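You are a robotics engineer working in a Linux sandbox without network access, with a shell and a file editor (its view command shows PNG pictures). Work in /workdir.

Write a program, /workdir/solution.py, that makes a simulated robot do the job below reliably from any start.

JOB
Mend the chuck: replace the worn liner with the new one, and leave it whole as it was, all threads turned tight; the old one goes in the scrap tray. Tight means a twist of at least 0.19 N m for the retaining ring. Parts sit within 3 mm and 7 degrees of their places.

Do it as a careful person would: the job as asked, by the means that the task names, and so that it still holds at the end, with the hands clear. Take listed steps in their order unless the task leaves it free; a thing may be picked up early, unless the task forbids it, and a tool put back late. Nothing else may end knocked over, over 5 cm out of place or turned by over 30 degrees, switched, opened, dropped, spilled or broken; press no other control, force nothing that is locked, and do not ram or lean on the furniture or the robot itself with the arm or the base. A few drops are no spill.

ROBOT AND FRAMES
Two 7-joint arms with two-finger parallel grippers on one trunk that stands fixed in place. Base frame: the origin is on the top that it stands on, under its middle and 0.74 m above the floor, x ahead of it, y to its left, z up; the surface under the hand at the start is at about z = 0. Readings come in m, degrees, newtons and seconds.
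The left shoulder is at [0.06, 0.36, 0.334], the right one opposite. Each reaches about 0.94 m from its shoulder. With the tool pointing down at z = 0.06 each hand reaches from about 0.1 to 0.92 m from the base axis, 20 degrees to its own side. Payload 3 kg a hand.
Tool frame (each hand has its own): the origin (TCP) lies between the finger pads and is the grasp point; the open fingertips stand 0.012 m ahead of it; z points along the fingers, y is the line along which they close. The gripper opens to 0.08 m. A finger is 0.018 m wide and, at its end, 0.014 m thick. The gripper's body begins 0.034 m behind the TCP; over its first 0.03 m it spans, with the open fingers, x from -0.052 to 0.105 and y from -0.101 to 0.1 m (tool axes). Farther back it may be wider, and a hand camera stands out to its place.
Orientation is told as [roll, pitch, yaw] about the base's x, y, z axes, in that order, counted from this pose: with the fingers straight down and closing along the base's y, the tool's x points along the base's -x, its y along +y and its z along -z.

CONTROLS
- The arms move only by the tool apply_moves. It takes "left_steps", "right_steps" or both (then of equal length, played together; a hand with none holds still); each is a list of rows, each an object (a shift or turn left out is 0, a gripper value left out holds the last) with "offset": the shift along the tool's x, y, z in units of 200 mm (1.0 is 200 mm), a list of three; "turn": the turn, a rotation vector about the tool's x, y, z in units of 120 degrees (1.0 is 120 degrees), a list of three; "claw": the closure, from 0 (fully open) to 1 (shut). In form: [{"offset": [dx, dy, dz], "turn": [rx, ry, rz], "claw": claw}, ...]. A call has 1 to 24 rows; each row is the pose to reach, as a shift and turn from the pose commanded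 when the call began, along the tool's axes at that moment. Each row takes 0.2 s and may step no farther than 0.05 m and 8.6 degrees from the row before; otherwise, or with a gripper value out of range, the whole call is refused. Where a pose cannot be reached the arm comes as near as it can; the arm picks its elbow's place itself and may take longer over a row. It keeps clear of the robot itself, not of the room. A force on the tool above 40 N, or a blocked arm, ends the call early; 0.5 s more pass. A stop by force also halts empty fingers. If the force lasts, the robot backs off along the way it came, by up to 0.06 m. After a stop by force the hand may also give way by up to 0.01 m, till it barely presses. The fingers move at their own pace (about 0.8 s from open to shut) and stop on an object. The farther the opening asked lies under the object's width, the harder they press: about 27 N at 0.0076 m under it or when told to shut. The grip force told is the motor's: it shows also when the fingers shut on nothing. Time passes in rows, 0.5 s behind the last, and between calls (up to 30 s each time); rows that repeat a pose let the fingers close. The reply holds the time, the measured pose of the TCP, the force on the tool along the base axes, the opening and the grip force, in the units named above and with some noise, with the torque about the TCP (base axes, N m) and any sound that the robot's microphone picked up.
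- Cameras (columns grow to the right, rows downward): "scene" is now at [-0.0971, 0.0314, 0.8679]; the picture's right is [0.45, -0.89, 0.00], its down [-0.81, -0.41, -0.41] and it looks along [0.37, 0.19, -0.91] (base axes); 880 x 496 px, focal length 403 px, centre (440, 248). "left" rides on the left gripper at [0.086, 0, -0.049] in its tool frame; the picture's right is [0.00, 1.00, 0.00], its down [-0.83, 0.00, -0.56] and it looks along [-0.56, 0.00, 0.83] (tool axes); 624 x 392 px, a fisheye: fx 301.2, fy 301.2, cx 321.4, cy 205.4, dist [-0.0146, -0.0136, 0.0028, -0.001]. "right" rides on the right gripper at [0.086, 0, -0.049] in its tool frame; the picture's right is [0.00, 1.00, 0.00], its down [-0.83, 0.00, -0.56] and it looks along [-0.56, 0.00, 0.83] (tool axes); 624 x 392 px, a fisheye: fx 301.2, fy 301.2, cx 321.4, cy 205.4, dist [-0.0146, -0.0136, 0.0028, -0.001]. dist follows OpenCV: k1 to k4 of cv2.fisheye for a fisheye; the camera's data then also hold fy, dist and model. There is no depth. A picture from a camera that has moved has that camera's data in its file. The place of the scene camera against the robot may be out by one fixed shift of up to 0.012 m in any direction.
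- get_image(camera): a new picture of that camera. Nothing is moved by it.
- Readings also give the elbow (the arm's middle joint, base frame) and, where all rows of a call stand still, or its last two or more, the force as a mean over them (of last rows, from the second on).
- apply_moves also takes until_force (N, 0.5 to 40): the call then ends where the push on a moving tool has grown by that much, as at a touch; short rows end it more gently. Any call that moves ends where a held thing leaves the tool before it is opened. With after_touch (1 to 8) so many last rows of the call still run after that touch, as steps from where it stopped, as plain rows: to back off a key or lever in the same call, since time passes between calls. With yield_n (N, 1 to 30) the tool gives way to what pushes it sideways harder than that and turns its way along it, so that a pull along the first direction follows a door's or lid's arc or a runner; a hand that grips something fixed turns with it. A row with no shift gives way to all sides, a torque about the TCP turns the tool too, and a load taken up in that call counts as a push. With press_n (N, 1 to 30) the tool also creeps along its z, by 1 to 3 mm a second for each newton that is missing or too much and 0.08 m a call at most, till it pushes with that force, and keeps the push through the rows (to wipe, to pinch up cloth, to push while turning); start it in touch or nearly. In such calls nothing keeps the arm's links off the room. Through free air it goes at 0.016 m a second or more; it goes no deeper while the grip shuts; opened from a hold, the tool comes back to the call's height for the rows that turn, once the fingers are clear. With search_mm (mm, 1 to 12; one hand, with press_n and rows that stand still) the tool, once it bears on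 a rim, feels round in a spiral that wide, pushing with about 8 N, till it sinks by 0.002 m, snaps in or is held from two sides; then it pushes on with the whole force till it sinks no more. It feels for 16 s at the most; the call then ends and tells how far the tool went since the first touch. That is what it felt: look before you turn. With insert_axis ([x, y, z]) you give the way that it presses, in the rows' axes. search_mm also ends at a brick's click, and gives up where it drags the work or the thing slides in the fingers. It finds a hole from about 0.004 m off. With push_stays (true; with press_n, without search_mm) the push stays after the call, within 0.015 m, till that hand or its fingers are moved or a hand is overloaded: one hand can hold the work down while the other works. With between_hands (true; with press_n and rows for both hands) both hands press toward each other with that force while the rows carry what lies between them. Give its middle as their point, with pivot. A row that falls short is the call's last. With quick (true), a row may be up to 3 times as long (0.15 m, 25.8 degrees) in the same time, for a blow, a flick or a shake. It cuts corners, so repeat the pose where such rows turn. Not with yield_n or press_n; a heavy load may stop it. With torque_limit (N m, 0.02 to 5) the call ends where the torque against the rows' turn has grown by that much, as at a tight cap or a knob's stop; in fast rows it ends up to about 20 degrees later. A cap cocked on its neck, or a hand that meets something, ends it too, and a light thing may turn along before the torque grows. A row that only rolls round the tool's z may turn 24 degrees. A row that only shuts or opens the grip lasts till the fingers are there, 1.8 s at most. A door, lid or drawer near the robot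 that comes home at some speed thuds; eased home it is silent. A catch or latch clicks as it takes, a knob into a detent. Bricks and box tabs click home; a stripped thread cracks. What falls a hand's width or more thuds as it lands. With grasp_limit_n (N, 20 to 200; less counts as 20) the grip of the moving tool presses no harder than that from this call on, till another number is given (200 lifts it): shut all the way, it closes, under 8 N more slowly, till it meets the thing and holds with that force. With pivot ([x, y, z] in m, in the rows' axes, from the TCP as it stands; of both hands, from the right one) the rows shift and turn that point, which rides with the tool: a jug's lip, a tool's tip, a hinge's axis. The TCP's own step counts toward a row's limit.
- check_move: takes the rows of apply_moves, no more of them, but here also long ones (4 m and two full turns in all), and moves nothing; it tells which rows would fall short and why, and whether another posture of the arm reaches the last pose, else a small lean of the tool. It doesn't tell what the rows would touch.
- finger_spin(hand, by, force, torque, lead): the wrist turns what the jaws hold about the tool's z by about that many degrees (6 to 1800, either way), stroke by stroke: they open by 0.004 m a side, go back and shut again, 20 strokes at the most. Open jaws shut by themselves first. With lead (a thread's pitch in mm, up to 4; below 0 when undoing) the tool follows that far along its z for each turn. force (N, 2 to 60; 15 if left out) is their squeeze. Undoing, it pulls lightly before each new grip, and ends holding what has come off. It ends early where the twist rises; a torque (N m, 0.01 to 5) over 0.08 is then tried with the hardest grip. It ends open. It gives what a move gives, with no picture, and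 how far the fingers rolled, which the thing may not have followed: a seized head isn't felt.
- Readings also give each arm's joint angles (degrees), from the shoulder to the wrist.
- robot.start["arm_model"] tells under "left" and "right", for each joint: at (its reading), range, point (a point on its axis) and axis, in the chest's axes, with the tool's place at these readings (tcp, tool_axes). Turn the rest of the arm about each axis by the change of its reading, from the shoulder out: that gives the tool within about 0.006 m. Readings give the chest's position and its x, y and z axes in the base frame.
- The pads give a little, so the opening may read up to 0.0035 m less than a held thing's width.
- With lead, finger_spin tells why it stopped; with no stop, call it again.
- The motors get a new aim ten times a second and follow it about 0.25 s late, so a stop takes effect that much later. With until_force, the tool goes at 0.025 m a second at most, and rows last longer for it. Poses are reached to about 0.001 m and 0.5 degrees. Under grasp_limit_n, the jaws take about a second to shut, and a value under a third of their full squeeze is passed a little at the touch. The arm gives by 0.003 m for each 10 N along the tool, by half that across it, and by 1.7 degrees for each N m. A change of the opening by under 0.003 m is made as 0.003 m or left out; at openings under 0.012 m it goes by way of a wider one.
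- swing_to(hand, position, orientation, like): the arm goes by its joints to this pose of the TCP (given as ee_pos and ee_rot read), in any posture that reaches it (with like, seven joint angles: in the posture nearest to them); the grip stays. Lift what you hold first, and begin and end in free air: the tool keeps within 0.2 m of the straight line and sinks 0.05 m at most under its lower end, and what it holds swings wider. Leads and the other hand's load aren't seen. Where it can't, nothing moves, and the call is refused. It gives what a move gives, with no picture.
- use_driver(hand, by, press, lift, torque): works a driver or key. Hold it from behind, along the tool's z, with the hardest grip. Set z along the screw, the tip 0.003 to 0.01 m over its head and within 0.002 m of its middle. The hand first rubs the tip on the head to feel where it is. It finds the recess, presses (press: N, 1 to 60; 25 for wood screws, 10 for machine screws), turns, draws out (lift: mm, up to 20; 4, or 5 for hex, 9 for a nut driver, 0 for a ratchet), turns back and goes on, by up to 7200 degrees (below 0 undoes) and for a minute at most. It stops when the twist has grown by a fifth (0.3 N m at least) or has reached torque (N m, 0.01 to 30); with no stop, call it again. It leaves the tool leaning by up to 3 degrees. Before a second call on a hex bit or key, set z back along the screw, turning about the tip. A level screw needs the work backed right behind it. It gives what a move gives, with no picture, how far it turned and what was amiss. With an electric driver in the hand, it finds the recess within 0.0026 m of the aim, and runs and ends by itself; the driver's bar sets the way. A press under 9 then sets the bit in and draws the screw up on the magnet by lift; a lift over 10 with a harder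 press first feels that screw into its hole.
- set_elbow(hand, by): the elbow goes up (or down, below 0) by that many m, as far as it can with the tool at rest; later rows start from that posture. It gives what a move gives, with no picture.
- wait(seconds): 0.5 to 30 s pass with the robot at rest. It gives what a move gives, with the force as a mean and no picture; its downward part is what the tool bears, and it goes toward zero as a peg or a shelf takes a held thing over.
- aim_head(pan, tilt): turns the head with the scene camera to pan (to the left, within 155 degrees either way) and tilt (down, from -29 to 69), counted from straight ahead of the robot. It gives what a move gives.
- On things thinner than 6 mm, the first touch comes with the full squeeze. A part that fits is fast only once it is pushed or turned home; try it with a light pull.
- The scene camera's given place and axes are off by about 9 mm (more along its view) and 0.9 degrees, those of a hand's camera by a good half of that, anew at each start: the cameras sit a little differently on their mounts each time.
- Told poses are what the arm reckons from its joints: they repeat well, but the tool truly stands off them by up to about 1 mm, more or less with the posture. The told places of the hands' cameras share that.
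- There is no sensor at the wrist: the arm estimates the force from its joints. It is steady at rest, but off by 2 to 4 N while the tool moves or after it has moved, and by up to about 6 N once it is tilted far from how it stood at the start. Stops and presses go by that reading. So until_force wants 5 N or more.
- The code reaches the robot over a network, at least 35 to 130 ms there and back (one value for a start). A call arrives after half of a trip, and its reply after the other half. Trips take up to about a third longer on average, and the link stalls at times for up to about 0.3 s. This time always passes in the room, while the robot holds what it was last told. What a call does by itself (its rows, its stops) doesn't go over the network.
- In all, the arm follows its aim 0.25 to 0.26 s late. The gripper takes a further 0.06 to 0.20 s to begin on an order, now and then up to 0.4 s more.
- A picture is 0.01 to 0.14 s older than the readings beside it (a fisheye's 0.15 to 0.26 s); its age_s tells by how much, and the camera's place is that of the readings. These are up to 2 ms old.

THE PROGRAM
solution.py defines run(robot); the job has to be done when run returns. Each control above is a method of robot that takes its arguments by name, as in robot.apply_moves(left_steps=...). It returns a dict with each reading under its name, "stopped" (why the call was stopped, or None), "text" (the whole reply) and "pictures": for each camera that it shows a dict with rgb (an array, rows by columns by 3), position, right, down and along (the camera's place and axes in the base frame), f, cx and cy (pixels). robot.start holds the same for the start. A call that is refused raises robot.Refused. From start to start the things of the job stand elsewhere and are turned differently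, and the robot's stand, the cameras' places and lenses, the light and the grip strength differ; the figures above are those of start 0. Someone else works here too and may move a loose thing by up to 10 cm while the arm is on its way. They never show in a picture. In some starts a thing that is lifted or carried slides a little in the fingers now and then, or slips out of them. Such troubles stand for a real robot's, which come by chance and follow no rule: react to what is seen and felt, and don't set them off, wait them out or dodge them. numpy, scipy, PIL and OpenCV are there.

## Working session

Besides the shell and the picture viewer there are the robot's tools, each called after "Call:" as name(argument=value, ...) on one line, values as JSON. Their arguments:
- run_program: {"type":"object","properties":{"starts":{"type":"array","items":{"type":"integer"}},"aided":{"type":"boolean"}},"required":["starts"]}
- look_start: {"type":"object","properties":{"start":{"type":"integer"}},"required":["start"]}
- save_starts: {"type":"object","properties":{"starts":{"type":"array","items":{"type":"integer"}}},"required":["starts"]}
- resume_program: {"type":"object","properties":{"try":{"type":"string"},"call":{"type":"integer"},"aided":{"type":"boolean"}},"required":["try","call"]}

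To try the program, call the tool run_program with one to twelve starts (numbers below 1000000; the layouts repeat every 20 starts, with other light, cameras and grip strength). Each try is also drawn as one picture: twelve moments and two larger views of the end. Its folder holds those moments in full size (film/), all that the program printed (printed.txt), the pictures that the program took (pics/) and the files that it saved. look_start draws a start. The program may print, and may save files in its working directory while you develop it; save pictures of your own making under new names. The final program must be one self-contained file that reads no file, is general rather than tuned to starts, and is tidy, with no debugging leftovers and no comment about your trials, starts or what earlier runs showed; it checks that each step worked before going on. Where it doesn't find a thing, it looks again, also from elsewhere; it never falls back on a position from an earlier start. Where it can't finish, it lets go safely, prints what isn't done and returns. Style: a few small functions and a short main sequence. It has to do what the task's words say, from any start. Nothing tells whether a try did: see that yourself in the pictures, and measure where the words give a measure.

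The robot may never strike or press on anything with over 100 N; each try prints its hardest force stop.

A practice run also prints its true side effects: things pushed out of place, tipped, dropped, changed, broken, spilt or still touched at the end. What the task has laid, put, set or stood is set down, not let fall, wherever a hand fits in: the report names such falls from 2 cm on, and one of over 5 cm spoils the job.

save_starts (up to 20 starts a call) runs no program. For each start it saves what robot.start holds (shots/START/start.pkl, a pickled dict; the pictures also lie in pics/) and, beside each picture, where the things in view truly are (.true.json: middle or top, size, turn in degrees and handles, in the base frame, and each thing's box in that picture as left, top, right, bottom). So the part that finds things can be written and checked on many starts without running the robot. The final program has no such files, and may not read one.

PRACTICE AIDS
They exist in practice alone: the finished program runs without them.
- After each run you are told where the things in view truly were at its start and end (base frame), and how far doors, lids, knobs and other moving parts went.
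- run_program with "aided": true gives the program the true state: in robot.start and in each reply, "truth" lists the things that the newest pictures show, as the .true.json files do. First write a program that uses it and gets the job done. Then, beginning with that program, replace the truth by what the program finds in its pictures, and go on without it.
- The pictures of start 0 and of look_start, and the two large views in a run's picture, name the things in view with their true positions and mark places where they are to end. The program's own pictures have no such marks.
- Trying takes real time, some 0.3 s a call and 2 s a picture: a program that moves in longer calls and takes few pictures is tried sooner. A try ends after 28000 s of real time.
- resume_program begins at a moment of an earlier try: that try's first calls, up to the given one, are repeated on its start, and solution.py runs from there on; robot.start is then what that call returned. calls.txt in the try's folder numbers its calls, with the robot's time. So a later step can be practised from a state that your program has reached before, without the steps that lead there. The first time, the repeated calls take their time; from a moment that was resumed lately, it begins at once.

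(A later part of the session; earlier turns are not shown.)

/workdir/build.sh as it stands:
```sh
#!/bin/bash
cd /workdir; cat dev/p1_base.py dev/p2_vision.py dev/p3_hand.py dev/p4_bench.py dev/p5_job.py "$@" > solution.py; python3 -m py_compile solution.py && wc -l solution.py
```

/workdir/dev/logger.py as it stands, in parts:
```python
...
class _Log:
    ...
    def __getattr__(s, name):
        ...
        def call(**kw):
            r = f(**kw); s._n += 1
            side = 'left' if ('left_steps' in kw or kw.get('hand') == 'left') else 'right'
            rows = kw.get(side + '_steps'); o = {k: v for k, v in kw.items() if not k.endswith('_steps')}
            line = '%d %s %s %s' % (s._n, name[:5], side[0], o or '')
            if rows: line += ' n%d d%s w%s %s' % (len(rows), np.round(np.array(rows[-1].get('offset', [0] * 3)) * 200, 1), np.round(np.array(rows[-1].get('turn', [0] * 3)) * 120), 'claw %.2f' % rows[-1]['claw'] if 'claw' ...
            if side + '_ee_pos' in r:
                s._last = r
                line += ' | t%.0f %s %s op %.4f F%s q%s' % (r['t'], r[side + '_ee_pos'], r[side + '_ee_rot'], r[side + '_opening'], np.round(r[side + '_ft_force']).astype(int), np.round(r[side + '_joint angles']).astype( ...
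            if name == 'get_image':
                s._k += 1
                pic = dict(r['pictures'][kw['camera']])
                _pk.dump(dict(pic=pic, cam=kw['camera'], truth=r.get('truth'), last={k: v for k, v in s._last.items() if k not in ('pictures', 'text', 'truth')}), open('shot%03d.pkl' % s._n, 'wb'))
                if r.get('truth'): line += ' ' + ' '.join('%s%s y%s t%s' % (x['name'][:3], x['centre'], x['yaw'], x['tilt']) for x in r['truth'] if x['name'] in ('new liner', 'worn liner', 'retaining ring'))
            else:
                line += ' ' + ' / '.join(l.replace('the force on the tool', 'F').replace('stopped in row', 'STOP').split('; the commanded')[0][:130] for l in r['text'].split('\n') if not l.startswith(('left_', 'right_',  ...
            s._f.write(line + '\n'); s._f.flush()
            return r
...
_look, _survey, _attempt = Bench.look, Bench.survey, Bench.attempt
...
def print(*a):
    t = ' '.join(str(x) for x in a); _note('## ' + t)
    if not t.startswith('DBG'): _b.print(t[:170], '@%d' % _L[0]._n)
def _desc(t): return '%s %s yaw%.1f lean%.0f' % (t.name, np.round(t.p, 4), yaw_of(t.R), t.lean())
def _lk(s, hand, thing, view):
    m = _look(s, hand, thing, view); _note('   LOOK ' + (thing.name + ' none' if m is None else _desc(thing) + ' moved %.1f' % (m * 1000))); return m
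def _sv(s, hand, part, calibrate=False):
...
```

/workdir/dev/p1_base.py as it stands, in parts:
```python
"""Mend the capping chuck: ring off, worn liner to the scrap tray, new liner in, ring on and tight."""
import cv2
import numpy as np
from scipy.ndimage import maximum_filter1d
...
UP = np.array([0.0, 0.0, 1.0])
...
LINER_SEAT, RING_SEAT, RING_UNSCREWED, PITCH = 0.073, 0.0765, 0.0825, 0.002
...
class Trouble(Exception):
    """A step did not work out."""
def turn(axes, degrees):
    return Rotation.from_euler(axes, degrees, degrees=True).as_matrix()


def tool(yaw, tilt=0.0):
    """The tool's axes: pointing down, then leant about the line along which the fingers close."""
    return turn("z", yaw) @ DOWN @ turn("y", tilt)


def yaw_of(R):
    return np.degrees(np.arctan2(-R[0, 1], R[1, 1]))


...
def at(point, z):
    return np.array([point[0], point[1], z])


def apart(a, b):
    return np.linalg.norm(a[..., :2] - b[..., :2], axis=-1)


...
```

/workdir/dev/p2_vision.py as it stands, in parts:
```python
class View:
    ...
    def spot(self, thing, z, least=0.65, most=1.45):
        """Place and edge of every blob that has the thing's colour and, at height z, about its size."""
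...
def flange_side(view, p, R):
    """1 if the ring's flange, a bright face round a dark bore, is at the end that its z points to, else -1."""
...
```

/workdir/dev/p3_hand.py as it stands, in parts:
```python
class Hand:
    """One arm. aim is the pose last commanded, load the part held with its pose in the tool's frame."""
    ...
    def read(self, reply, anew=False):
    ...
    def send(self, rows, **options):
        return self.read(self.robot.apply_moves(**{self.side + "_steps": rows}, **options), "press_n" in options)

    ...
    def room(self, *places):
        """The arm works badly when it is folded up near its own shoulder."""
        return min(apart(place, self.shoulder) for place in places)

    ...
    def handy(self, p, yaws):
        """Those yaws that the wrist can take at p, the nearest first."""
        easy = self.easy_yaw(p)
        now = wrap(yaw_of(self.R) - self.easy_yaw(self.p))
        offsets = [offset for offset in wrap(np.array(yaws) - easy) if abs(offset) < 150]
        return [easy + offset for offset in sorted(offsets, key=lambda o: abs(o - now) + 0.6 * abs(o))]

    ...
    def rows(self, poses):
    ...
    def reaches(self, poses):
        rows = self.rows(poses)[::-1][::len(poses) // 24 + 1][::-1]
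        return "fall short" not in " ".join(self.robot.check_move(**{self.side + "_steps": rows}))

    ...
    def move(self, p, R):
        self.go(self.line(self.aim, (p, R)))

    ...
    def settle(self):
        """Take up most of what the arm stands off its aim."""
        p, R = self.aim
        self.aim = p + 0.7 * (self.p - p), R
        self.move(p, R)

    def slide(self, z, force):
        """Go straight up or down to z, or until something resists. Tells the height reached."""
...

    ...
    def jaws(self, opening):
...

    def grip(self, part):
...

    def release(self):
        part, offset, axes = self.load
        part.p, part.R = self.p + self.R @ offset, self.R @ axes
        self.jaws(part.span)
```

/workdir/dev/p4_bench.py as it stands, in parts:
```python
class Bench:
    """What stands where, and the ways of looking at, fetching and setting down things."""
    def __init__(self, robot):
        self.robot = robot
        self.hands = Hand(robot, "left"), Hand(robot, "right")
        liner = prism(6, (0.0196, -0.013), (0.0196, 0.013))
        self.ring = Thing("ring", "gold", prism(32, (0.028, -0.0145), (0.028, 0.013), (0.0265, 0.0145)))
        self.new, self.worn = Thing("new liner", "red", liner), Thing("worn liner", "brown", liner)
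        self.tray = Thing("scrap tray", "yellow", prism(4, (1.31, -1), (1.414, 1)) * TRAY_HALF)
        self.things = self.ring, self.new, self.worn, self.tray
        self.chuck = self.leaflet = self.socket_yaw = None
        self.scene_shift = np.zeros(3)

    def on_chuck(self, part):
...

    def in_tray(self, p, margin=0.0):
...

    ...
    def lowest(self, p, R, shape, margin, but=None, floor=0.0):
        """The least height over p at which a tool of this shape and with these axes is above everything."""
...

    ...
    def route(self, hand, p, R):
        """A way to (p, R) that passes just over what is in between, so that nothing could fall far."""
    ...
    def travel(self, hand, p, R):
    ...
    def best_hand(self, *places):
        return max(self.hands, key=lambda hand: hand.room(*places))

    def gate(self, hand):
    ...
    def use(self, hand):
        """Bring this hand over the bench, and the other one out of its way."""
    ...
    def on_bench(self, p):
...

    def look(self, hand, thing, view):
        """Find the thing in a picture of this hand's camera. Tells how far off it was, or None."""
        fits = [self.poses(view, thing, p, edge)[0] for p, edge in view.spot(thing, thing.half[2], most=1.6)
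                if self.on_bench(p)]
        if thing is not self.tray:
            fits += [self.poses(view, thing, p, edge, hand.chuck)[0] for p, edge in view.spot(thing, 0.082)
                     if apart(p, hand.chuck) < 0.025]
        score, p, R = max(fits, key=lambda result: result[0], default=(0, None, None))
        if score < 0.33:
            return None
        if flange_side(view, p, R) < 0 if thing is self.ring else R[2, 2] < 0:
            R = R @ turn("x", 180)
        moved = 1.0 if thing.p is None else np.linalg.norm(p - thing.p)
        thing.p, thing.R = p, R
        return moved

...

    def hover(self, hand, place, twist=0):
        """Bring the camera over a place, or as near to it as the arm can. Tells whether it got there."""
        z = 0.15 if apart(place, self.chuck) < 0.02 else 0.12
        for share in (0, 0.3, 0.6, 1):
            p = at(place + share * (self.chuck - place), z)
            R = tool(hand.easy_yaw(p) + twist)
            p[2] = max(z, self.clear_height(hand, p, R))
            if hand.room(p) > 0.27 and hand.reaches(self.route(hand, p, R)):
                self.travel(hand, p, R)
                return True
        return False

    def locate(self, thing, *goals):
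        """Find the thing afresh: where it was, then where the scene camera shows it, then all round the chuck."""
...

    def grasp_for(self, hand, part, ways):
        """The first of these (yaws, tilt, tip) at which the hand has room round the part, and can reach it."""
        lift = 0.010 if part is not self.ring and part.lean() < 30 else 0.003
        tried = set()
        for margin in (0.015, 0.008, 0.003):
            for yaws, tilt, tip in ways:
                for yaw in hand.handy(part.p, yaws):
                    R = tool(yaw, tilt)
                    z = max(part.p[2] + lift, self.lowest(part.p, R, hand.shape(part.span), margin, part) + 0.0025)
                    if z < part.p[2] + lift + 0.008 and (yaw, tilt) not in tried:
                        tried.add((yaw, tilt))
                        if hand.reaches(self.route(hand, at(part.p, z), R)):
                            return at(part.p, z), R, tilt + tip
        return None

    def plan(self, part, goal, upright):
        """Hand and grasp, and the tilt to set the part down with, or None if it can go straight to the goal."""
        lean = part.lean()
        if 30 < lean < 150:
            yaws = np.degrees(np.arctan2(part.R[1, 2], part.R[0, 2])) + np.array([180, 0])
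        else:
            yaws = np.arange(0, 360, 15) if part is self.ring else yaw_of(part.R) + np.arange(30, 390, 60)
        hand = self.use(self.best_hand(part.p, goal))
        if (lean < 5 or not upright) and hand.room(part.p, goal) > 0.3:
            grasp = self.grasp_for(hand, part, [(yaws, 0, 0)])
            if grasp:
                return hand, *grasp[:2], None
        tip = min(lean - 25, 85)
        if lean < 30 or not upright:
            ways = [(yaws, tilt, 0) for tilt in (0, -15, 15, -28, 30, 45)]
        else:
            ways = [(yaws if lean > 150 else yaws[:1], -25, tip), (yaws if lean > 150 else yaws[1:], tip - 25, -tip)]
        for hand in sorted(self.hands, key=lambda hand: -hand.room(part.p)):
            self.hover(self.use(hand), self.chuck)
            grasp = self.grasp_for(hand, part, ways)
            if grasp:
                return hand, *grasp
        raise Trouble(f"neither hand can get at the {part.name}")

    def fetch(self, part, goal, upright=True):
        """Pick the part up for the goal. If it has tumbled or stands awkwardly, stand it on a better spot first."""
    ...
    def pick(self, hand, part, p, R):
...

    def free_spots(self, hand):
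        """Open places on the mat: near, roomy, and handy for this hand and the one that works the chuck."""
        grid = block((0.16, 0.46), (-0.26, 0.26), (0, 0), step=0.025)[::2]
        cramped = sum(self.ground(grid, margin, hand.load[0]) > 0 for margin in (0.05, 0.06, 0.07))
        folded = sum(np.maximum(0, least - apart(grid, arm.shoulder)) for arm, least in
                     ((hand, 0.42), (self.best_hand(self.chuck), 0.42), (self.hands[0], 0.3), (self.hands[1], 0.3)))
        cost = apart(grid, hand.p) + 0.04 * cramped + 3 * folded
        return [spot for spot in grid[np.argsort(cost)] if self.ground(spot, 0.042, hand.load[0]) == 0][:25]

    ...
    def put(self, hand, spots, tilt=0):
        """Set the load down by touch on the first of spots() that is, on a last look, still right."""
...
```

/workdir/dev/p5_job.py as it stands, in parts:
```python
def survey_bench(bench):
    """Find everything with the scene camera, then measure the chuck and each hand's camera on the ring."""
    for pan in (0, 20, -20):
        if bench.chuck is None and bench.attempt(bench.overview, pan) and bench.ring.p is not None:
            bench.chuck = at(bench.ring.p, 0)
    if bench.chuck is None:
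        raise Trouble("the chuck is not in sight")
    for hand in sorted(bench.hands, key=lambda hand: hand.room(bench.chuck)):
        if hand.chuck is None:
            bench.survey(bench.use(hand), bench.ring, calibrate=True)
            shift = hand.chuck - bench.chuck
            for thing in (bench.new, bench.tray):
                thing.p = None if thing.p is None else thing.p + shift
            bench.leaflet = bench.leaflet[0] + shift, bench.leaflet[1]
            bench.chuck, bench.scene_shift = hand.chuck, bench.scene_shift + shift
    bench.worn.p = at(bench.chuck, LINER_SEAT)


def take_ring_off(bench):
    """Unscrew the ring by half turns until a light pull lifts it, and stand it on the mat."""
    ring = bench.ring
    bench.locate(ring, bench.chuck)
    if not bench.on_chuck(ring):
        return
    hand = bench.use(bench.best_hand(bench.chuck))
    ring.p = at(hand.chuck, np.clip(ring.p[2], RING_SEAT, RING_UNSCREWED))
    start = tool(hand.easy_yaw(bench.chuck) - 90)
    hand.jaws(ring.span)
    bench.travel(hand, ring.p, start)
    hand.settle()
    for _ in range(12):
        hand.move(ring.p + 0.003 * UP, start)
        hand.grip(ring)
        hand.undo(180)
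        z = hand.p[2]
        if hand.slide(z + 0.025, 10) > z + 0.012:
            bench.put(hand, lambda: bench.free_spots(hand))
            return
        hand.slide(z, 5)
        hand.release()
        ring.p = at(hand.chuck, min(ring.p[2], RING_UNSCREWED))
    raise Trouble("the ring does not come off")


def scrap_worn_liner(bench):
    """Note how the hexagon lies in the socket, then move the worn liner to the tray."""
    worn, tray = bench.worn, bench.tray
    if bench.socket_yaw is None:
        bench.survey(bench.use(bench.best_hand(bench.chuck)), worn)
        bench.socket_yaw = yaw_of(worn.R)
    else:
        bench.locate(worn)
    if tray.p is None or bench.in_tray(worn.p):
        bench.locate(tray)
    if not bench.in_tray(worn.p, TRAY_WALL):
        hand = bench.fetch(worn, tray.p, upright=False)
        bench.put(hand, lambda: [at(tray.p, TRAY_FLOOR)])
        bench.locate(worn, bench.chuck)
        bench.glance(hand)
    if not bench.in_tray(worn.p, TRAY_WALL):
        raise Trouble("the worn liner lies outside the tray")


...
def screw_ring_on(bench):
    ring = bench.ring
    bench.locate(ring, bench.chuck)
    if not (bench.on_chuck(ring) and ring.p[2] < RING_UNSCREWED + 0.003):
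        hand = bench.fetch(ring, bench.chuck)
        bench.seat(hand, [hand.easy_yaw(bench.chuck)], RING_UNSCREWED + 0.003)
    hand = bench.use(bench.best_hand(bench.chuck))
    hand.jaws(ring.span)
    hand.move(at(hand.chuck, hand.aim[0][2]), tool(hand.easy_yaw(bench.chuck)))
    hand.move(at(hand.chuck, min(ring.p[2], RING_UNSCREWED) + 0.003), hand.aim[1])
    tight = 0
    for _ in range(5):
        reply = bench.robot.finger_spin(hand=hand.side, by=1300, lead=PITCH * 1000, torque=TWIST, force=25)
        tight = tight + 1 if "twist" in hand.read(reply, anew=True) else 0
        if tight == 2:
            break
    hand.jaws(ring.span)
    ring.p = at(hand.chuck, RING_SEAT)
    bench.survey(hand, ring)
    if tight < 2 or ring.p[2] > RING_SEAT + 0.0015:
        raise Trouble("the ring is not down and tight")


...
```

```bash
cd /workdir && python3 - <<'E'
def sub(f,a,b):
    s=open(f).read(); assert s.count(a)==1,(f,a,s.count(a)); open(f,'w').write(s.replace(a,b))
def cut(f,a,b,new):
    s=open(f).read(); i=s.index(a); k=s.index(b,i); open(f,'w').write(s[:i]+new+s[k:])
h='dev/p3_hand.py'; b='dev/p4_bench.py'; j='dev/p5_job.py'
sub(b,'''        return max(self.hands, key=lambda hand: hand.room(*places))
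''','''        return max(self.hands, key=lambda hand: (bool(hand.load), hand.room(*places)))
''')
sub(b,'''self.chuck = self.leaflet = self.socket_yaw = None''','''self.chuck = self.leaflet = self.socket_yaw = self.fitter = None''')
sub(b,'''(self.best_hand(self.chuck), 0.42)''','''(self.fitter, 0.42)''')
cut(b,'    def look(self','    def hover(','''    def look(self, hand, thing, view, within=1.0):
        """Find the thing in a picture of this hand's camera. Tells how far off it was, or None."""
        fits = [self.poses(view, thing, p, edge)[0] for p, edge in view.spot(thing, thing.half[2], most=1.6)
                if self.on_bench(p) and apart(p, hand.p) < within]
        if thing is not self.tray:
            fits += [self.poses(view, thing, p, edge, hand.chuck)[0] for p, edge in view.spot(thing, 0.082)
                     if apart(p, hand.chuck) < 0.025]
        score, p, R = max(fits, key=lambda result: result[0], default=(0, None, None))
        if score < 0.33:
            return None
        if flange_side(view, p, R) < 0 if thing is self.ring else R[2, 2] < 0:
            R = R @ turn("x", 180)
        moved = 1.0 if thing.p is None else np.linalg.norm(p - thing.p)
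        thing.p, thing.R = p, R
        return moved

    def glance(self, hand):
        """Follow the loose things round a loaded hand. Tells whether one has been moved."""
        view = hand.view()
        moves = {thing: self.look(hand, thing, view, 0.12) for thing in self.things
                 if thing is not hand.load[0] and (thing.p is None or not self.on_chuck(thing))}
        if self.tray.p is not None and self.in_tray(hand.p) and moves[self.tray] is None:
            self.locate(self.tray)
            return True
        return any(moved and moved > 0.012 for moved in moves.values())

''')
cut(b,'    def grasp_for(self','    def free_spots(','''    def grasp_for(self, hand, part, ways):
        """The first of these (yaws, tilt, tilt to set down with) that leaves room round the part and is in reach."""
        lift = 0.010 if part is not self.ring and part.lean() < 30 else 0.003
        shape, tried = hand.shape(part.span), set()
        for margin, (yaws, tilt, final) in product((0.015, 0.008, 0.003), ways):
            for yaw, more in product(hand.handy(part.p, yaws), (0, 0.004, 0.008)):
                R = tool(yaw, tilt)
                p = part.p + at(-0.008 * R[:, 2], lift + more)
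                if (yaw, tilt) not in tried and self.lowest(p, R, shape, margin, part) < p[2] - 0.0025:
                    tried.add((yaw, tilt))
                    if hand.reaches(self.route(hand, p, R)):
                        return hand, p, R, final
        return None

    def plan(self, part, goal, upright):
        """Hand, grasp and the tilt to set the part down with; that is None if it can go straight to the goal."""
        lean, around = part.lean(), np.arange(0, 360, 15)
        if 30 < lean < 150:
            yaws = around = np.degrees(np.arctan2(part.R[1, 2], part.R[0, 2])) + np.array([180, 0])
        else:
            yaws = around if part is self.ring else yaw_of(part.R) + np.arange(30, 390, 60)
        hand = self.best_hand(part.p, goal)
        if (lean < 5 or not upright) and hand.room(part.p, goal) > 0.3:
            grasp = self.grasp_for(self.use(hand), part, [(yaws, 0, None)])
            if grasp:
                return grasp
        if lean < 30 or not upright:
            ways = [(yaws, 0, 0)] + [(around, tilt, tilt) for tilt in (-32, -16, 20, 40)]
        else:
            tipped = min(lean - 15, 85) - 28
            either = lean > 150 or part is not self.ring
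            ways = [(yaws if either else yaws[:1], -28, tipped), (yaws if either else yaws[1:], tipped, -28)]
        for hand in sorted(self.hands, key=lambda hand: -hand.room(part.p)):
            self.hover(self.use(hand), self.chuck)
            grasp = self.grasp_for(hand, part, ways)
            if grasp:
                return grasp
        raise Trouble(f"neither hand can get at the {part.name}")

    def fetch(self, part, goal, upright=True):
        """Pick the part up for the goal. If it has tumbled or stands awkwardly, stand it on a better spot first."""
        for _ in range(12):
            hand, p, R, tilt = self.plan(part, goal, upright)
            hand.jaws(part.span)
            place, axis = part.p, part.R[:, 2]
            self.travel(hand, p + 0.055 * UP, R)
            hand.settle()
            moved = 0 if part is self.worn and self.on_chuck(part) else self.look(hand, part, hand.view())
            if moved is None:
                self.locate(part, goal)
            elif moved < 0.005 and abs(part.R[:, 2] @ axis) > 0.97:
                if tilt is None and part is self.new:
                    R = turn("z", (yaw_of(part.R) - yaw_of(R)) % 60 - 30) @ R
                hand.pick(part, p + part.p - place, R)
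                if tilt is None:
                    return hand
                self.put(hand, lambda: self.free_spots(hand), tilt)
                self.locate(part, goal)
        raise Trouble(f"the {part.name} will not come to rest where it can be taken")

''')
sub(h,'''    def release(self):''','''    def pick(self, part, p, R):
        self.move(at(p, self.aim[0][2]), R)
        if self.slide(p[2], 9) > p[2] + 0.003:
            raise Trouble(f"the fingers met something on their way to the {part.name}")
        self.grip(part)
        if self.slide(p[2] + 0.02, 15) < p[2] + 0.012:
            raise Trouble(f"the {part.name} is stuck")

    def release(self):''')
sub('dev/p1_base.py','import cv2\n','from itertools import product\n\nimport cv2\n')
s=open(j).read().replace('bench.use(bench.best_hand(bench.chuck))','bench.use(bench.fitter)'); open(j,'w').write(s)
sub(j,'''    bench.worn.p = at(bench.chuck, LINER_SEAT)
''','''    bench.fitter, bench.worn.p = bench.best_hand(bench.chuck), at(bench.chuck, LINER_SEAT)
''')
sub(j,'''        bench.locate(worn, bench.chuck)
        bench.glance(hand)
''','''        bench.locate(tray)
        bench.locate(worn)
''')
sub(j,'''        raise Trouble("the ring is not down and tight")''','''        take_ring_off(bench)
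        raise Trouble("the ring did not go down tight")''')
sub('dev/logger.py','''def _lk(s, hand, thing, view):
    m = _look(s, hand, thing, view);''','''def _lk(s, hand, thing, view, *a):
    m = _look(s, hand, thing, view, *a);''')
sub('dev/logger.py','''o = {k: v for k, v in kw.items() if not k.endswith('_steps')}''','''o = {k: v for k, v in kw.items() if not k.endswith('_steps') and k not in ('position', 'orientation', 'like', 'hand', 'camera')}''')
E
cat > dev/drops.py <<'E'

# ---- dev: drop parts on purpose while they are carried near the chuck
_go, _init = Hand.go, Bench.__init__
_S = {}
def _in(s, robot):
    _init(s, robot); _S['b'] = s
    _S['rng'] = np.random.default_rng(int(abs(robot.start['left_ee_pos'][0] * 1e4) + robot.start['pictures']['scene']['rgb'].astype(int).sum() % 1000))
    _S['left'] = {'ring': 2, 'new liner': 1, 'worn liner': 1}
Bench.__init__ = _in
def _dropgo(s, poses):
    b, rng = _S['b'], _S['rng']
    near = [k for k, (p, R) in enumerate(poses) if s.load and p[2] > 0.085 and apart(p, b.chuck) < 0.06]
    if len(near) > 1 and len(poses) > 4 and _S['left'][s.load[0].name] > 0 and rng.random() < 0.75:
        part = s.load[0]; _S['left'][part.name] -= 1
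        k = max(0, int(rng.choice(near)) - 1)
        if k > 12: _go(s, poses[:k - 6]); poses = poses[k - 6:]; k = 6
        poses = poses[:k + 3]; rows = s.rows(poses)
        for r in rows[k:]: r['claw'] = 0.0
        s.aim, s.load = poses[-1], None
        s.send(rows)
        part.p = at(s.p, part.half[2])
        raise Trouble('DROP ' + part.name)
    _go(s, poses)
Hand.go = _dropgo
E
./build.sh dev/logger.py dev/drops.py
```

```text
870 solution.py
```

Call:
run_program(starts=[17,2,4,5,8,13], aided=true)

```text
start 17: the program ran to its end; ended at 341 s after 266 calls; force stops 4, the hardest at 40 N; side effects: none; picture: runs/028_start17/film.png
truly, at the start (base frame, m): new liner middle [0.133, -0.25, 0.013], turned -10.0 degrees; retaining ring middle [0.23, 0.01, 0.077], turned -90.0 degrees; worn liner middle [0.23, 0.01, 0.073], turned -90.0 degrees; scrap tray top [0.221, 0.216, 0.004], turned -102.0 degrees; leaflet middle [0.479, -0.013, 0.133], turned -70.0 degrees; waiting bin middle [0.54, 0.56, 0.038], turned -87.0 degrees
truly, at the end (base frame, m): new liner middle [0.346, -0.11, 0.013], turned 126.0 degrees; retaining ring middle [0.183, 0.11, 0.015], turned -17.0 degrees; worn liner middle [0.223, 0.216, 0.017], turned -90.0 degrees; scrap tray top [0.221, 0.217, 0.004], turned -102.0 degrees; leaflet middle [0.479, -0.013, 0.133], turned -70.0 degrees; scrap tray middle [0.221, 0.217, 0.014], turned -102.0 degrees
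take_ring_off: DROP ring @78
take_ring_off: DROP ring @103
fit_new_liner: the left hand was held up: out of reach @214
fit_new_liner: the left hand was held up: out of reach @224
fit_new_liner: the left hand was held up: out of reach @234
fit_new_liner: the left hand was held up: out of reach @244
fit_new_liner: the left hand was held up: out of reach @254
fit_new_liner: the left hand was held up: out of reach @264
park: the left hand was held up: out of reach @266
not done: fit_new_liner, screw_ring_on @266

start 2: the program ran to its end; ended at 438 s after 221 calls; force stops 1, the hardest at 40 N; side effects: none; picture: runs/028_start2/film.png
truly, at the start (base frame, m): new liner middle [0.21, -0.113, 0.013], turned -5.0 degrees; retaining ring middle [0.33, -0.09, 0.077], turned -90.0 degrees; worn liner middle [0.33, -0.09, 0.073], turned -90.0 degrees; scrap tray top [0.31, 0.068, 0.004], turned -114.0 degrees; leaflet middle [0.584, 0.034, 0.133], turned -76.0 degrees; scrap tray middle [0.31, 0.068, 0.014], turned -114.0 degrees; serviced bin middle [0.632, -0.63, 0.038], turned -92.0 degrees; waiting bin middle [0.64, 0.46, 0.038], turned -87.0 degrees
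truly, at the end (base frame, m): new liner middle [0.33, -0.09, 0.073], turned 90.0 degrees; retaining ring middle [0.33, -0.09, 0.077], turned 104.0 degrees; worn liner middle [0.315, 0.064, 0.017], turned -1.0 degrees; scrap tray top [0.31, 0.068, 0.004], turned -114.0 degrees
scrap_worn_liner: DROP worn liner @114
fit_new_liner: DROP new liner @161
the chuck is mended @221

start 4: the program ran to its end; ended at 811 s after 486 calls; force stops 4, the hardest at 81 N; side effects: none; picture: runs/028_start4/film.png
truly, at the start (base frame, m): new liner middle [0.365, -0.089, 0.013], turned 85.0 degrees; retaining ring middle [0.28, -0.04, 0.077], turned -90.0 degrees; worn liner middle [0.28, -0.04, 0.073], turned -90.0 degrees; scrap tray top [0.185, 0.154, 0.004], turned -77.0 degrees; leaflet middle [0.551, 0.02, 0.133], turned -93.0 degrees
truly, at the end (base frame, m): new liner middle [0.28, -0.04, 0.073], turned 90.0 degrees; retaining ring middle [0.63, -0.506, 0.028], turned 137.0 degrees; worn liner middle [0.178, 0.153, 0.017], turned -31.0 degrees; scrap tray top [0.185, 0.155, 0.004], turned -77.0 degrees
take_ring_off: DROP ring @85
scrap_worn_liner: DROP worn liner @112
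screw_ring_on: DROP ring @370
screw_ring_on: the right hand was held up: stopped in row 17 (right hand): the force on the tool passed its limit at 40 N (the readings are from after the stop); the comm @386
screw_ring_on: the right hand was held up: stopped in row 17 (right hand): the arm was blocked (hand on something outside); the commanded pose is now the measured one @410
screw_ring_on: the right hand was held up: stopped in row 17 (right hand): the force on the tool passed its limit at 40 N (the readings are from after the stop); the comm @434
screw_ring_on: the right hand was held up: stopped in row 17 (right hand): the force on the tool passed its limit at 40 N (the readings are from after the stop); the comm @458
screw_ring_on: the right hand was held up: stopped in row 17 (right hand): the force on the tool passed its limit at 81 N (the readings are from after the stop); the comm @481
not done: screw_ring_on @486

start 5: the program ran to its end; ended at 452 s after 232 calls; force stops 2, the hardest at 40 N; side effects: none; picture: runs/028_start5/film.png
truly, at the start (base frame, m): new liner middle [0.326, -0.04, 0.013], turned 93.0 degrees; retaining ring middle [0.28, -0.14, 0.077], turned -90.0 degrees; worn liner middle [0.28, -0.14, 0.073], turned -90.0 degrees; scrap tray top [0.13, -0.102, 0.004], turned -103.0 degrees; leaflet middle [0.526, -0.238, 0.133], turned -109.0 degrees; serviced bin middle [0.582, -0.68, 0.038], turned -92.0 degrees
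truly, at the end (base frame, m): new liner middle [0.28, -0.14, 0.073], turned 90.0 degrees; retaining ring middle [0.28, -0.14, 0.077], turned -131.0 degrees; worn liner middle [0.129, -0.101, 0.017], turned -150.0 degrees; scrap tray top [0.13, -0.102, 0.004], turned -103.0 degrees
take_ring_off: DROP ring @78
take_ring_off: DROP ring @103
scrap_worn_liner: DROP worn liner @148
the chuck is mended @232

start 8: the program ran to its end; ended at 536 s after 330 calls; force stops 1, the hardest at 40 N; side effects: none; picture: runs/028_start8/film.png
truly, at the start (base frame, m): new liner middle [0.285, -0.236, 0.013], turned 76.0 degrees; retaining ring middle [0.33, -0.09, 0.077], turned -90.0 degrees; worn liner middle [0.33, -0.09, 0.073], turned -90.0 degrees; scrap tray top [0.222, 0.076, 0.004], turned -70.0 degrees; leaflet middle [0.584, -0.108, 0.133], turned -105.0 degrees; serviced bin middle [0.632, -0.63, 0.038], turned -92.0 degrees; scrap tray middle [0.222, 0.076, 0.014], turned -70.0 degrees
truly, at the end (base frame, m): new liner middle [0.33, -0.09, 0.081], turned 94.0 degrees; retaining ring middle [0.375, 0.022, 0.015], turned 15.0 degrees; worn liner middle [0.204, 0.074, 0.017], turned -21.0 degrees; scrap tray top [0.223, 0.076, 0.004], turned -70.0 degrees
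take_ring_off: DROP ring @85
take_ring_off: DROP ring @104
scrap_worn_liner: DROP worn liner @131
fit_new_liner: DROP new liner @192
fit_new_liner: the new liner does not sit straight on the chuck @219
fit_new_liner: the new liner does not sit straight on the chuck @246
fit_new_liner: the new liner does not sit straight on the chuck @273
fit_new_liner: the new liner does not sit straight on the chuck @300
fit_new_liner: the new liner does not sit straight on the chuck @326
not done: fit_new_liner, screw_ring_on @330

start 13: the program ran to its end; ended at 589 s after 386 calls; force stops 0; side effects: none; picture: runs/028_start13/film.png
truly, at the start (base frame, m): new liner middle [0.301, 0.033, 0.013], turned 59.0 degrees; retaining ring middle [0.23, -0.04, 0.077], turned -90.0 degrees; worn liner middle [0.23, -0.04, 0.073], turned -90.0 degrees; scrap tray top [0.209, 0.212, 0.004], turned -73.0 degrees; leaflet middle [0.497, -0.006, 0.133], turned -105.0 degrees; waiting bin middle [0.54, 0.51, 0.038], turned -87.0 degrees
truly, at the end (base frame, m): new liner middle [0.23, -0.04, 0.073], turned 90.0 degrees; retaining ring middle [0.322, -0.257, 0.028], turned -120.0 degrees; worn liner middle [0.218, 0.213, 0.017], turned -29.0 degrees; scrap tray top [0.209, 0.213, 0.004], turned -73.0 degrees
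scrap_worn_liner: DROP worn liner @107
fit_new_liner: DROP new liner @161
screw_ring_on: DROP ring @201
screw_ring_on: neither hand can get at the ring @327
screw_ring_on: neither hand can get at the ring @341
screw_ring_on: neither hand can get at the ring @355
screw_ring_on: neither hand can get at the ring @369
screw_ring_on: neither hand can get at the ring @383
not done: screw_ring_on @386
```

```bash
cd /workdir
cat > dev/tr.py <<'E'
import sys,re
d,a,b=sys.argv[1],int(sys.argv[2]),int(sys.argv[3]); only=len(sys.argv)>4
n=0; chk=[]
for l in open('runs/'+d+'/log.txt'):
    l=l.rstrip(); m=re.match(r'(\d+) (\w+) ([lr])',l)
    if m: n=int(m[1])
    if not a<=n<=b: continue
    if m and m[2]=='check':
        chk.append('ok' if 'every row' in l else 'x'); continue
    if chk and not only: print('   chk',len(chk),chk[-1])
    chk=[]
    if m and m[2]=='get_i':
        print(n,'PIC',re.sub(r'\.0\b','',' '.join(re.findall(r'(?:new|wor|ret)\[[^\]]*\] y\S+ t\S+',l))).replace(', ',','))
    elif m:
        k=re.search(r'(\{[^}]*\})?.*?(claw \S+)? \| t\S+ (\[[^\]]*\]) (\[[^\]]*\]) op (\S+) F(\[[^\]]*\]) q(\[[^\]]*\])(.*)',l[m.end():].strip())
        if k and (not only or k[8].strip() and 'as much' not in k[8]): print(n,m[2][:2],m[3],(k[1] or '').replace("'",''),k[2] or '',k[3].replace(', ',','),[round(x) for x in eval(k[4])],k[5][:5],re.sub(r'\s+',' ',k[6]),re.sub(r'\s+',' ',k[7]),k[8][:130])
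    elif 'none' not in l or not only: print(l[:150])
E
python3 dev/tr.py 028_start17 60 225 | cut -c1-230 | awk 'NR<12 || /PIC|LOOK|##|STOP|reach/ || $1>195'
```

```text
60 ap r  claw 1.00 [0.231,0.0104,0.0822] [0, 0, 20] 0.055 [-1 2 -1] [ 59 9 6 154 -3 17 47] 
61 ap r   [0.2292,0.0098,0.0831] [0, 0, -159] 0.055 [-3 2 -4] [ 31 10 31 154 -18 18 -123] 
62 ap r {until_force: 10}  [0.2292,0.0098,0.0831] [0, 0, -159] 0.055 [-3 0 0] [ 30 10 31 154 -18 18 -123]  STOP 2 (right hand): F changed by as much as was asked
63 ap r {until_force: 5}  [0.2292,0.0098,0.0831] [0, 0, -159] 0.055 [-4 0 0] [ 30 10 31 154 -18 18 -122] 
64 ap r  claw 0.05 [0.2292,0.0095,0.0819] [0, 0, -160] 0.075 [0 0 0] [ 31 11 31 154 -18 17 -122] 
65 ap r   [0.2307,0.01,0.0823] [0, 0, 44] 0.075 [1 0 0] [ 56 9 9 154 -4 17 25] 
66 ap r   [0.2307,0.01,0.0822] [0, 0, 20] 0.075 [1 0 2] [ 59 9 6 154 -3 17 47] 
67 ap r  claw 1.00 [0.2307,0.0103,0.0828] [0, 0, 20] 0.055 [1 0 2] [ 59 9 6 154 -3 17 47] 
68 ap r   [0.2296,0.0099,0.0838] [0, 0, -159] 0.055 [-4 1 0] [ 30 10 32 154 -18 18 -122] 
69 ap r {until_force: 10}  [0.2296,0.0099,0.0838] [0, 0, -159] 0.055 [-1 1 0] [ 30 10 32 154 -18 18 -122]  STOP 3 (right hand): F changed by as much as was asked
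70 ap r {until_force: 5}  [0.2296,0.0099,0.0838] [0, 0, -159] 0.055 [-4 2 0] [ 30 10 32 154 -18 18 -122] 
   chk 1 ok
## take_ring_off: DROP ring
   chk 1 ok
82 PIC new[0.133,-0.25,0.013] y-10 t0 ret[0.23,0.01,0.083] y-88 t0 wor[0.23,0.01,0.073] y-90 t0
## DBG flange 1.72 1.0
   LOOK ring [0.2299 0.009  0.0835] yaw2.8 lean0 moved 73.6
88 ap r   [0.2307,0.0108,0.0853] [0, 0, 55] 0.055 [0 1 1] [ 36 10 27 154 -15 18 20]  STOP 4 (right hand): F passed its limit at 40 N (the readings are from after the stop)
89 ap r {until_force: 10}  [0.2307,0.0108,0.0853] [0, 0, 55] 0.055 [1 2 0] [ 36 10 27 154 -15 18 20]  STOP 2 (right hand): F changed by as much as was asked
94 ap r   [0.2298,0.0101,0.0878] [0, 0, 156] 0.055 [-3 -1 1] [ 17 12 44 154 -24 20 -74]  STOP 11 (right hand): F passed its limit at 40 N (the readings are from after the stop)
95 ap r {until_force: 10}  [0.2299,0.0102,0.088] [0, 0, 156] 0.055 [-1 1 1] [ 17 12 44 154 -24 20 -74]  STOP 3 (right hand): F changed by as much as was asked
96 ap r {until_force: 5}  [0.2298,0.0103,0.088] [0, 0, 156] 0.055 [-1 0 1] [ 17 12 44 154 -24 20 -74]  STOP 1 (right hand): F changed by as much as was asked
   chk 1 ok
## take_ring_off: DROP ring
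   chk 1 ok
109 PIC new[0.133,-0.25,0.013] y-10 t0 ret[0.23,0.01,0.083] y94 t0 wor[0.23,0.01,0.073] y-90 t0
## DBG flange 1.74 1.0
   LOOK ring [0.2297 0.0089 0.0835] yaw2.2 lean0 moved 73.7
115 ap r   [0.2298,0.0098,0.0859] [0, 0, 45] 0.055 [ 1 2 -2] [ 67 8 -1 155 0 17 20]  STOP 4 (right hand): F passed its limit at 40 N (the readings are from after the stop)
116 ap r {until_force: 10}  [0.2298,0.0098,0.0859] [0, 0, 45] 0.055 [ 0 2 -1] [ 66 8 -1 155 0 17 20]  STOP 3 (right hand): F changed by as much as was asked
121 ap r   [0.2299,0.01,0.0856] [0, 0, 44] 0.055 [-1 1 0] [ 65 8 0 154 0 17 21]  STOP 4 (right hand): F passed its limit at 40 N (the readings are from after the stop)
122 ap r {until_force: 10}  [0.2299,0.0099,0.0855] [0, 0, 44] 0.055 [-1 2 -2] [ 65 8 0 155 0 17 21]  STOP 3 (right hand): F changed by as much as was asked
   chk 1 ok
131 PIC new[0.133,-0.25,0.013] y-10 t0 ret[0.183,0.11,0.056] y-17 t0 wor[0.23,0.01,0.073] y-90 t0
   LOOK new liner none
   LOOK scrap tray none
   chk 1 ok
134 ap r {until_force: 5}  [0.1835,0.111,0.0175] [0, 0, -90] 0.055 [-1 1 -2] [ 49 31 21 136 -34 18 -170]  STOP 16 (right hand): F changed by as much as was asked
   chk 1 ok
139 PIC new[0.133,-0.25,0.013] y-10 t0 ret[0.183,0.11,0.015] y-17 t0 wor[0.23,0.01,0.073] y-90 t0
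   chk 1 ok
142 PIC new[0.133,-0.25,0.013] y-10 t0 ret[0.183,0.11,0.015] y-17 t0 wor[0.23,0.01,0.073] y-90 t0
   chk 1 ok
145 PIC new[0.133,-0.25,0.013] y-10 t0 ret[0.183,0.11,0.015] y-17 t0 wor[0.23,0.01,0.073] y-90 t0
   SURVEY worn liner [0.2293 0.0097 0.0715] yaw30.0 lean0
   chk 1 ok
   chk 1 ok
156 PIC new[0.133,-0.25,0.013] y-10 t0 ret[0.183,0.11,0.015] y-17 t0 wor[0.221,0.22,0.056] y-91 t1
## DBG flange -0.81 0.0
   LOOK ring [0.1874 0.1074 0.0279] yaw164.2 lean90 moved 14.3
   LOOK new liner none
   LOOK scrap tray [0.2231 0.216  0.014 ] yaw77.3 lean0 moved 4.6
   chk 1 ok
159 PIC new[0.133,-0.25,0.013] y-10 t0 ret[0.183,0.11,0.015] y-17 t0 wor[0.224,0.216,0.056] y-91 t1
   LOOK ring none
   LOOK new liner none
   LOOK scrap tray [0.2229 0.2159 0.014 ] yaw77.5 lean0 moved 0.2
   chk 1 ok
162 ap r {until_force: 5}  [0.2222,0.2163,0.0344] [0, 0, -180] 0.023 [ 2 1 -1] [ 78 37 -4 115 5 29 -109]  STOP 14 (right hand): F changed by as much as was asked
   chk 1 ok
166 PIC new[0.133,-0.25,0.013] y-10 t0 ret[0.183,0.11,0.015] y-17 t0 wor[0.223,0.216,0.017] y-90 t0
   LOOK scrap tray [0.2219 0.2146 0.014 ] yaw77.4 lean0 moved 1.7
   chk 1 ok
169 PIC new[0.133,-0.25,0.013] y-10 t0 ret[0.183,0.11,0.015] y-17 t0 wor[0.223,0.216,0.017] y-90 t0
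   LOOK worn liner [0.2224 0.2164 0.017 ] yaw28.9 lean0 moved 1.3
   chk 2 ok
176 PIC new[0.133,-0.25,0.013] y-10 t0 ret[0.183,0.11,0.015] y-17 t0 wor[0.223,0.216,0.017] y-90 t0
   LOOK new liner [ 0.1325 -0.2523  0.013 ] yaw-8.0 lean0 moved 4.0
   chk 6 ok
   chk 6 ok
193 PIC new[0.133,-0.25,0.013] y-10 t0 ret[0.183,0.11,0.015] y-17 t0 wor[0.223,0.216,0.017] y-90 t0
   LOOK new liner [ 0.1338 -0.2494  0.013 ] yaw-10.0 lean0 moved 3.2
196 ap l  claw 1.00 [0.1367,-0.2456,0.023] [0, -32, -135] 0.026 [ 2 -3 1] [ 44 47 37 120 25 6 -91] 
197 ap l {until_force: 15}  [0.1376,-0.2463,0.0433] [0, -32, -135] 0.026 [ 2 -3 -2] [ 43 44 38 122 25 8 -90] 
   chk 2 ok
200 ap l   [0.3391,-0.1104,0.064] [0, -32, 0] 0.026 [ 2 0 -2] [ 90 48 -18 98 146 -33 -72] 
201 PIC new[0.345,-0.111,0.054] y126 t0 ret[0.183,0.11,0.015] y-17 t0 wor[0.223,0.216,0.017] y-90 t0
   LOOK ring none
   LOOK worn liner none
   LOOK scrap tray none
   chk 1 ok
203 ap l   [0.3393,-0.1103,0.064] [0, -32, 0] 0.026 [ 2 0 -2] [ 90 48 -18 98 146 -33 -72] 
204 ap l {until_force: 5}  [0.3399,-0.1101,0.0232] [0, -32, 0] 0.026 [ 2 -1 -1] [ 90 54 -18 97 144 -30 -69]  STOP 16 (left hand): F changed by as much as was asked
205 ap l  claw 0.26 [0.3398,-0.1101,0.0231] [0, -32, 0] 0.059 [ 2 -1 -1] [ 90 54 -18 97 144 -30 -69] 
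   chk 8 x
214 ap l   [0.2701,-0.0481,0.0847] [0, -5, -93] 0.059 [ 1 -3 0] [ 46 33 20 112 163 -33 -196]  left hand out of reach, approached as far as the arm can: row 18 (row 18: joint 5, 6 at its end (1 is at the shoulder); short by 
## fit_new_liner: the left hand was held up: out of reach
215 ap l  claw 0.03 [0.2702,-0.0481,0.0846] [0, -5, -93] 0.078 [ 1 -3 0] [ 46 34 20 112 163 -33 -196] 
   chk 8 x
224 ap l   [0.2689,-0.0471,0.0901] [0, -5, -93] 0.078 [ 1 -3 0] [ 46 32 21 113 164 -33 -197]  left hand out of reach, approached as far as the arm can: row 2 (row 2: joint 5, 6 at its end (1 is at the shoulder); short by 0.
## fit_new_liner: the left hand was held up: out of reach
225 ap l  claw 0.03 [0.269,-0.0472,0.0901] [0, -5, -93] 0.078 [ 1 -3 0] [ 46 32 21 113 164 -33 -197] 
```

```bash
cd /workdir && python3 dev/tr.py 028_start17 71 129 | cut -c1-190
```

```text
71 ap r  claw 0.05 [0.2304,0.0099,0.0835] [0, 0, -159] 0.075 [0 1 0] [ 30 10 32 154 -18 18 -122] 
72 ap r   [0.2305,0.0104,0.0851] [0, 0, 44] 0.075 [-1 0 -1] [ 54 8 10 154 -5 17 25] 
73 ap r   [0.2307,0.0101,0.0842] [0, 0, 20] 0.075 [1 1 0] [ 57 9 7 154 -4 17 48] 
74 ap r  claw 1.00 [0.2305,0.0104,0.0842] [0, 0, 20] 0.055 [ 2 0 -1] [ 57 9 7 154 -4 17 48] 
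75 ap r   [0.2301,0.0102,0.0852] [0, 0, -159] 0.055 [-1 1 2] [ 29 10 32 154 -18 18 -122] 
76 ap r {until_force: 10}  [0.2306,0.0102,0.1101] [0, 0, -160] 0.055 [ 1 2 -5] [ 26 5 38 155 -8 22 -130] 
   chk 1 ok
78 ap r  claw 0.00 [0.22,0.0326,0.1141] [0, 0, -144] 0.079 [-1 1 0] [ 26 6 39 152 -11 24 -141] 
## take_ring_off: DROP ring
79 ap r  claw 0.03 [0.2202,0.0323,0.114] [0, 0, -144] 0.079 [-1 1 0] [ 26 6 39 152 -10 23 -141] 
   chk 1 ok
81 ap r   [0.2211,0.0324,0.1197] [0, 0, 113] 0.079 [0 1 0] [ 37 5 30 152 -6 24 -41] 
82 PIC new[0.133,-0.25,0.013] y-10 t0 ret[0.23,0.01,0.083] y-88 t0 wor[0.23,0.01,0.073] y-90 t0
## DBG flange 1.72 1.0
   LOOK ring [0.2299 0.009  0.0835] yaw2.8 lean0 moved 73.6
83 ap r  claw 0.05 [0.2212,0.0324,0.1196] [0, 0, 113] 0.075 [0 1 0] [ 37 5 30 152 -6 24 -41] 
84 ap r   [0.2308,0.0101,0.12] [0, 0, 20] 0.075 [2 1 1] [ 40 2 25 155 -2 23 46] 
85 ap r   [0.2296,0.0099,0.1198] [0, 0, 20] 0.075 [1 0 0] [ 40 2 25 155 -2 23 46] 
86 ap r   [0.2294,0.0097,0.0846] [0, 0, 20] 0.075 [1 0 0] [ 41 9 22 154 -11 17 53] 
87 ap r  claw 1.00 [0.2296,0.0098,0.085] [0, 0, 20] 0.055 [0 1 0] [ 41 9 22 154 -11 17 53] 
88 ap r   [0.2307,0.0108,0.0853] [0, 0, 55] 0.055 [0 1 1] [ 36 10 27 154 -15 18 20]  STOP 4 (right hand): F passed its limit at 40 N (the readings are from after the stop)
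89 ap r {until_force: 10}  [0.2307,0.0108,0.0853] [0, 0, 55] 0.055 [1 2 0] [ 36 10 27 154 -15 18 20]  STOP 2 (right hand): F changed by as much as was asked
90 ap r {until_force: 5}  [0.2307,0.0108,0.0853] [0, 0, 55] 0.055 [1 1 1] [ 36 10 27 154 -15 18 20] 
91 ap r  claw 0.05 [0.2306,0.0108,0.0852] [0, 0, 55] 0.075 [1 1 0] [ 36 10 27 154 -15 18 20] 
92 ap r   [0.2295,0.0098,0.0852] [0, 0, 20] 0.075 [ 0 -1 1] [ 41 9 22 154 -11 18 53] 
93 ap r  claw 1.00 [0.2296,0.0099,0.0852] [0, 0, 20] 0.055 [1 0 1] [ 41 9 22 154 -11 18 53] 
94 ap r   [0.2298,0.0101,0.0878] [0, 0, 156] 0.055 [-3 -1 1] [ 17 12 44 154 -24 20 -74]  STOP 11 (right hand): F passed its limit at 40 N (the readings are from after the stop)
95 ap r {until_force: 10}  [0.2299,0.0102,0.088] [0, 0, 156] 0.055 [-1 1 1] [ 17 12 44 154 -24 20 -74]  STOP 3 (right hand): F changed by as much as was asked
96 ap r {until_force: 5}  [0.2298,0.0103,0.088] [0, 0, 156] 0.055 [-1 0 1] [ 17 12 44 154 -24 20 -74]  STOP 1 (right hand): F changed by as much as was asked
97 ap r  claw 0.05 [0.2298,0.0103,0.088] [0, 0, 156] 0.075 [-1 1 0] [ 17 12 44 154 -24 20 -74] 
98 ap r   [0.2296,0.0098,0.0856] [0, 0, 20] 0.075 [0 2 1] [ 42 9 22 154 -11 17 53] 
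99 ap r  claw 1.00 [0.2296,0.0098,0.0856] [0, 0, 20] 0.055 [0 2 1] [ 42 9 22 154 -11 17 53] 
100 ap r   [0.2302,0.01,0.0866] [0, 0, -160] 0.055 [5 2 0] [ 8 14 51 153 -33 21 -111] 
101 ap r {until_force: 10}  [0.229,0.0097,0.1117] [0, 0, -160] 0.055 [ 0 2 -1] [ -2 8 64 155 -19 23 -121] 
   chk 1 ok
103 ap r  claw 0.00 [0.2192,0.0326,0.1147] [0, 0, -144] 0.079 [1 1 0] [ 0 12 63 151 -26 26 -130] 
## take_ring_off: DROP ring
104 ap r  claw 0.03 [0.2195,0.0325,0.1147] [0, 0, -144] 0.079 [2 1 0] [ 0 12 63 151 -26 25 -130] 
   chk 1 ok
106 ap r   [0.2182,0.0324,0.2153] [0, 0, -144] 0.079 [0 1 0] [ 10 -20 60 149 25 44 -166] 
108 ap r   [0.2193,0.0325,0.12] [0, 0, 113] 0.079 [ 0 1 -1] [ 72 4 -4 152 1 24 -46] 
109 PIC new[0.133,-0.25,0.013] y-10 t0 ret[0.23,0.01,0.083] y94 t0 wor[0.23,0.01,0.073] y-90 t0
## DBG flange 1.74 1.0
   LOOK ring [0.2297 0.0089 0.0835] yaw2.2 lean0 moved 73.7
110 ap r  claw 0.05 [0.2194,0.0325,0.12] [0, 0, 113] 0.075 [ 0 1 -1] [ 72 4 -4 152 1 24 -46] 
111 ap r   [0.2296,0.01,0.1199] [0, 0, 20] 0.075 [ 0 1 -1] [ 71 2 -6 155 0 23 45] 
112 ap r   [0.2296,0.0099,0.1198] [0, 0, 21] 0.075 [ 0 1 -1] [ 71 2 -6 155 0 23 45] 
113 ap r   [0.2299,0.0096,0.0857] [0, 0, 20] 0.075 [1 0 1] [ 71 8 -5 155 2 17 44] 
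114 ap r  claw 1.00 [0.2297,0.0099,0.0858] [0, 0, 21] 0.055 [1 4 1] [ 71 8 -5 155 2 17 44] 
115 ap r   [0.2298,0.0098,0.0859] [0, 0, 45] 0.055 [ 1 2 -2] [ 67 8 -1 155 0 17 20]  STOP 4 (right hand): F passed its limit at 40 N (the readings are from after the stop)
116 ap r {until_force: 10}  [0.2298,0.0098,0.0859] [0, 0, 45] 0.055 [ 0 2 -1] [ 66 8 -1 155 0 17 20]  STOP 3 (right hand): F changed by as much as was asked
117 ap r {until_force: 5}  [0.2298,0.0098,0.0859] [0, 0, 45] 0.055 [ 0 2 -2] [ 66 8 -1 155 0 17 20] 
118 ap r  claw 0.05 [0.2298,0.0098,0.0859] [0, 0, 45] 0.075 [ 1 2 -2] [ 66 8 -1 155 0 17 20] 
119 ap r   [0.2292,0.0099,0.0858] [0, 0, 20] 0.075 [0 1 0] [ 70 8 -4 155 1 17 44] 
120 ap r  claw 1.00 [0.2292,0.0099,0.0857] [0, 0, 20] 0.055 [0 0 1] [ 70 8 -4 155 1 17 44] 
121 ap r   [0.2299,0.01,0.0856] [0, 0, 44] 0.055 [-1 1 0] [ 65 8 0 154 0 17 21]  STOP 4 (right hand): F passed its limit at 40 N (the readings are from after the stop)
122 ap r {until_force: 10}  [0.2299,0.0099,0.0855] [0, 0, 44] 0.055 [-1 2 -2] [ 65 8 0 155 0 17 21]  STOP 3 (right hand): F changed by as much as was asked
123 ap r {until_force: 5}  [0.2299,0.0099,0.0855] [0, 0, 44] 0.055 [-1 1 -2] [ 65 8 0 155 0 17 21] 
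124 ap r  claw 0.05 [0.2299,0.0099,0.0855] [0, 0, 44] 0.075 [-1 2 -2] [ 65 8 0 155 0 17 21] 
125 ap r   [0.2294,0.0099,0.0853] [0, 0, 20] 0.075 [ 2 2 -1] [ 68 8 -3 155 2 17 44] 
126 ap r  claw 1.00 [0.2294,0.0098,0.0852] [0, 0, 20] 0.055 [ 2 2 -1] [ 68 8 -3 155 2 17 44] 
127 ap r   [0.2305,0.0101,0.086] [0, 0, -159] 0.055 [4 5 0] [ 41 9 22 154 -10 17 -128] 
128 ap r {until_force: 10}  [0.229,0.0093,0.1114] [0, 0, -160] 0.055 [ 1 1 -3] [ 40 4 25 155 -3 22 -133] 
```

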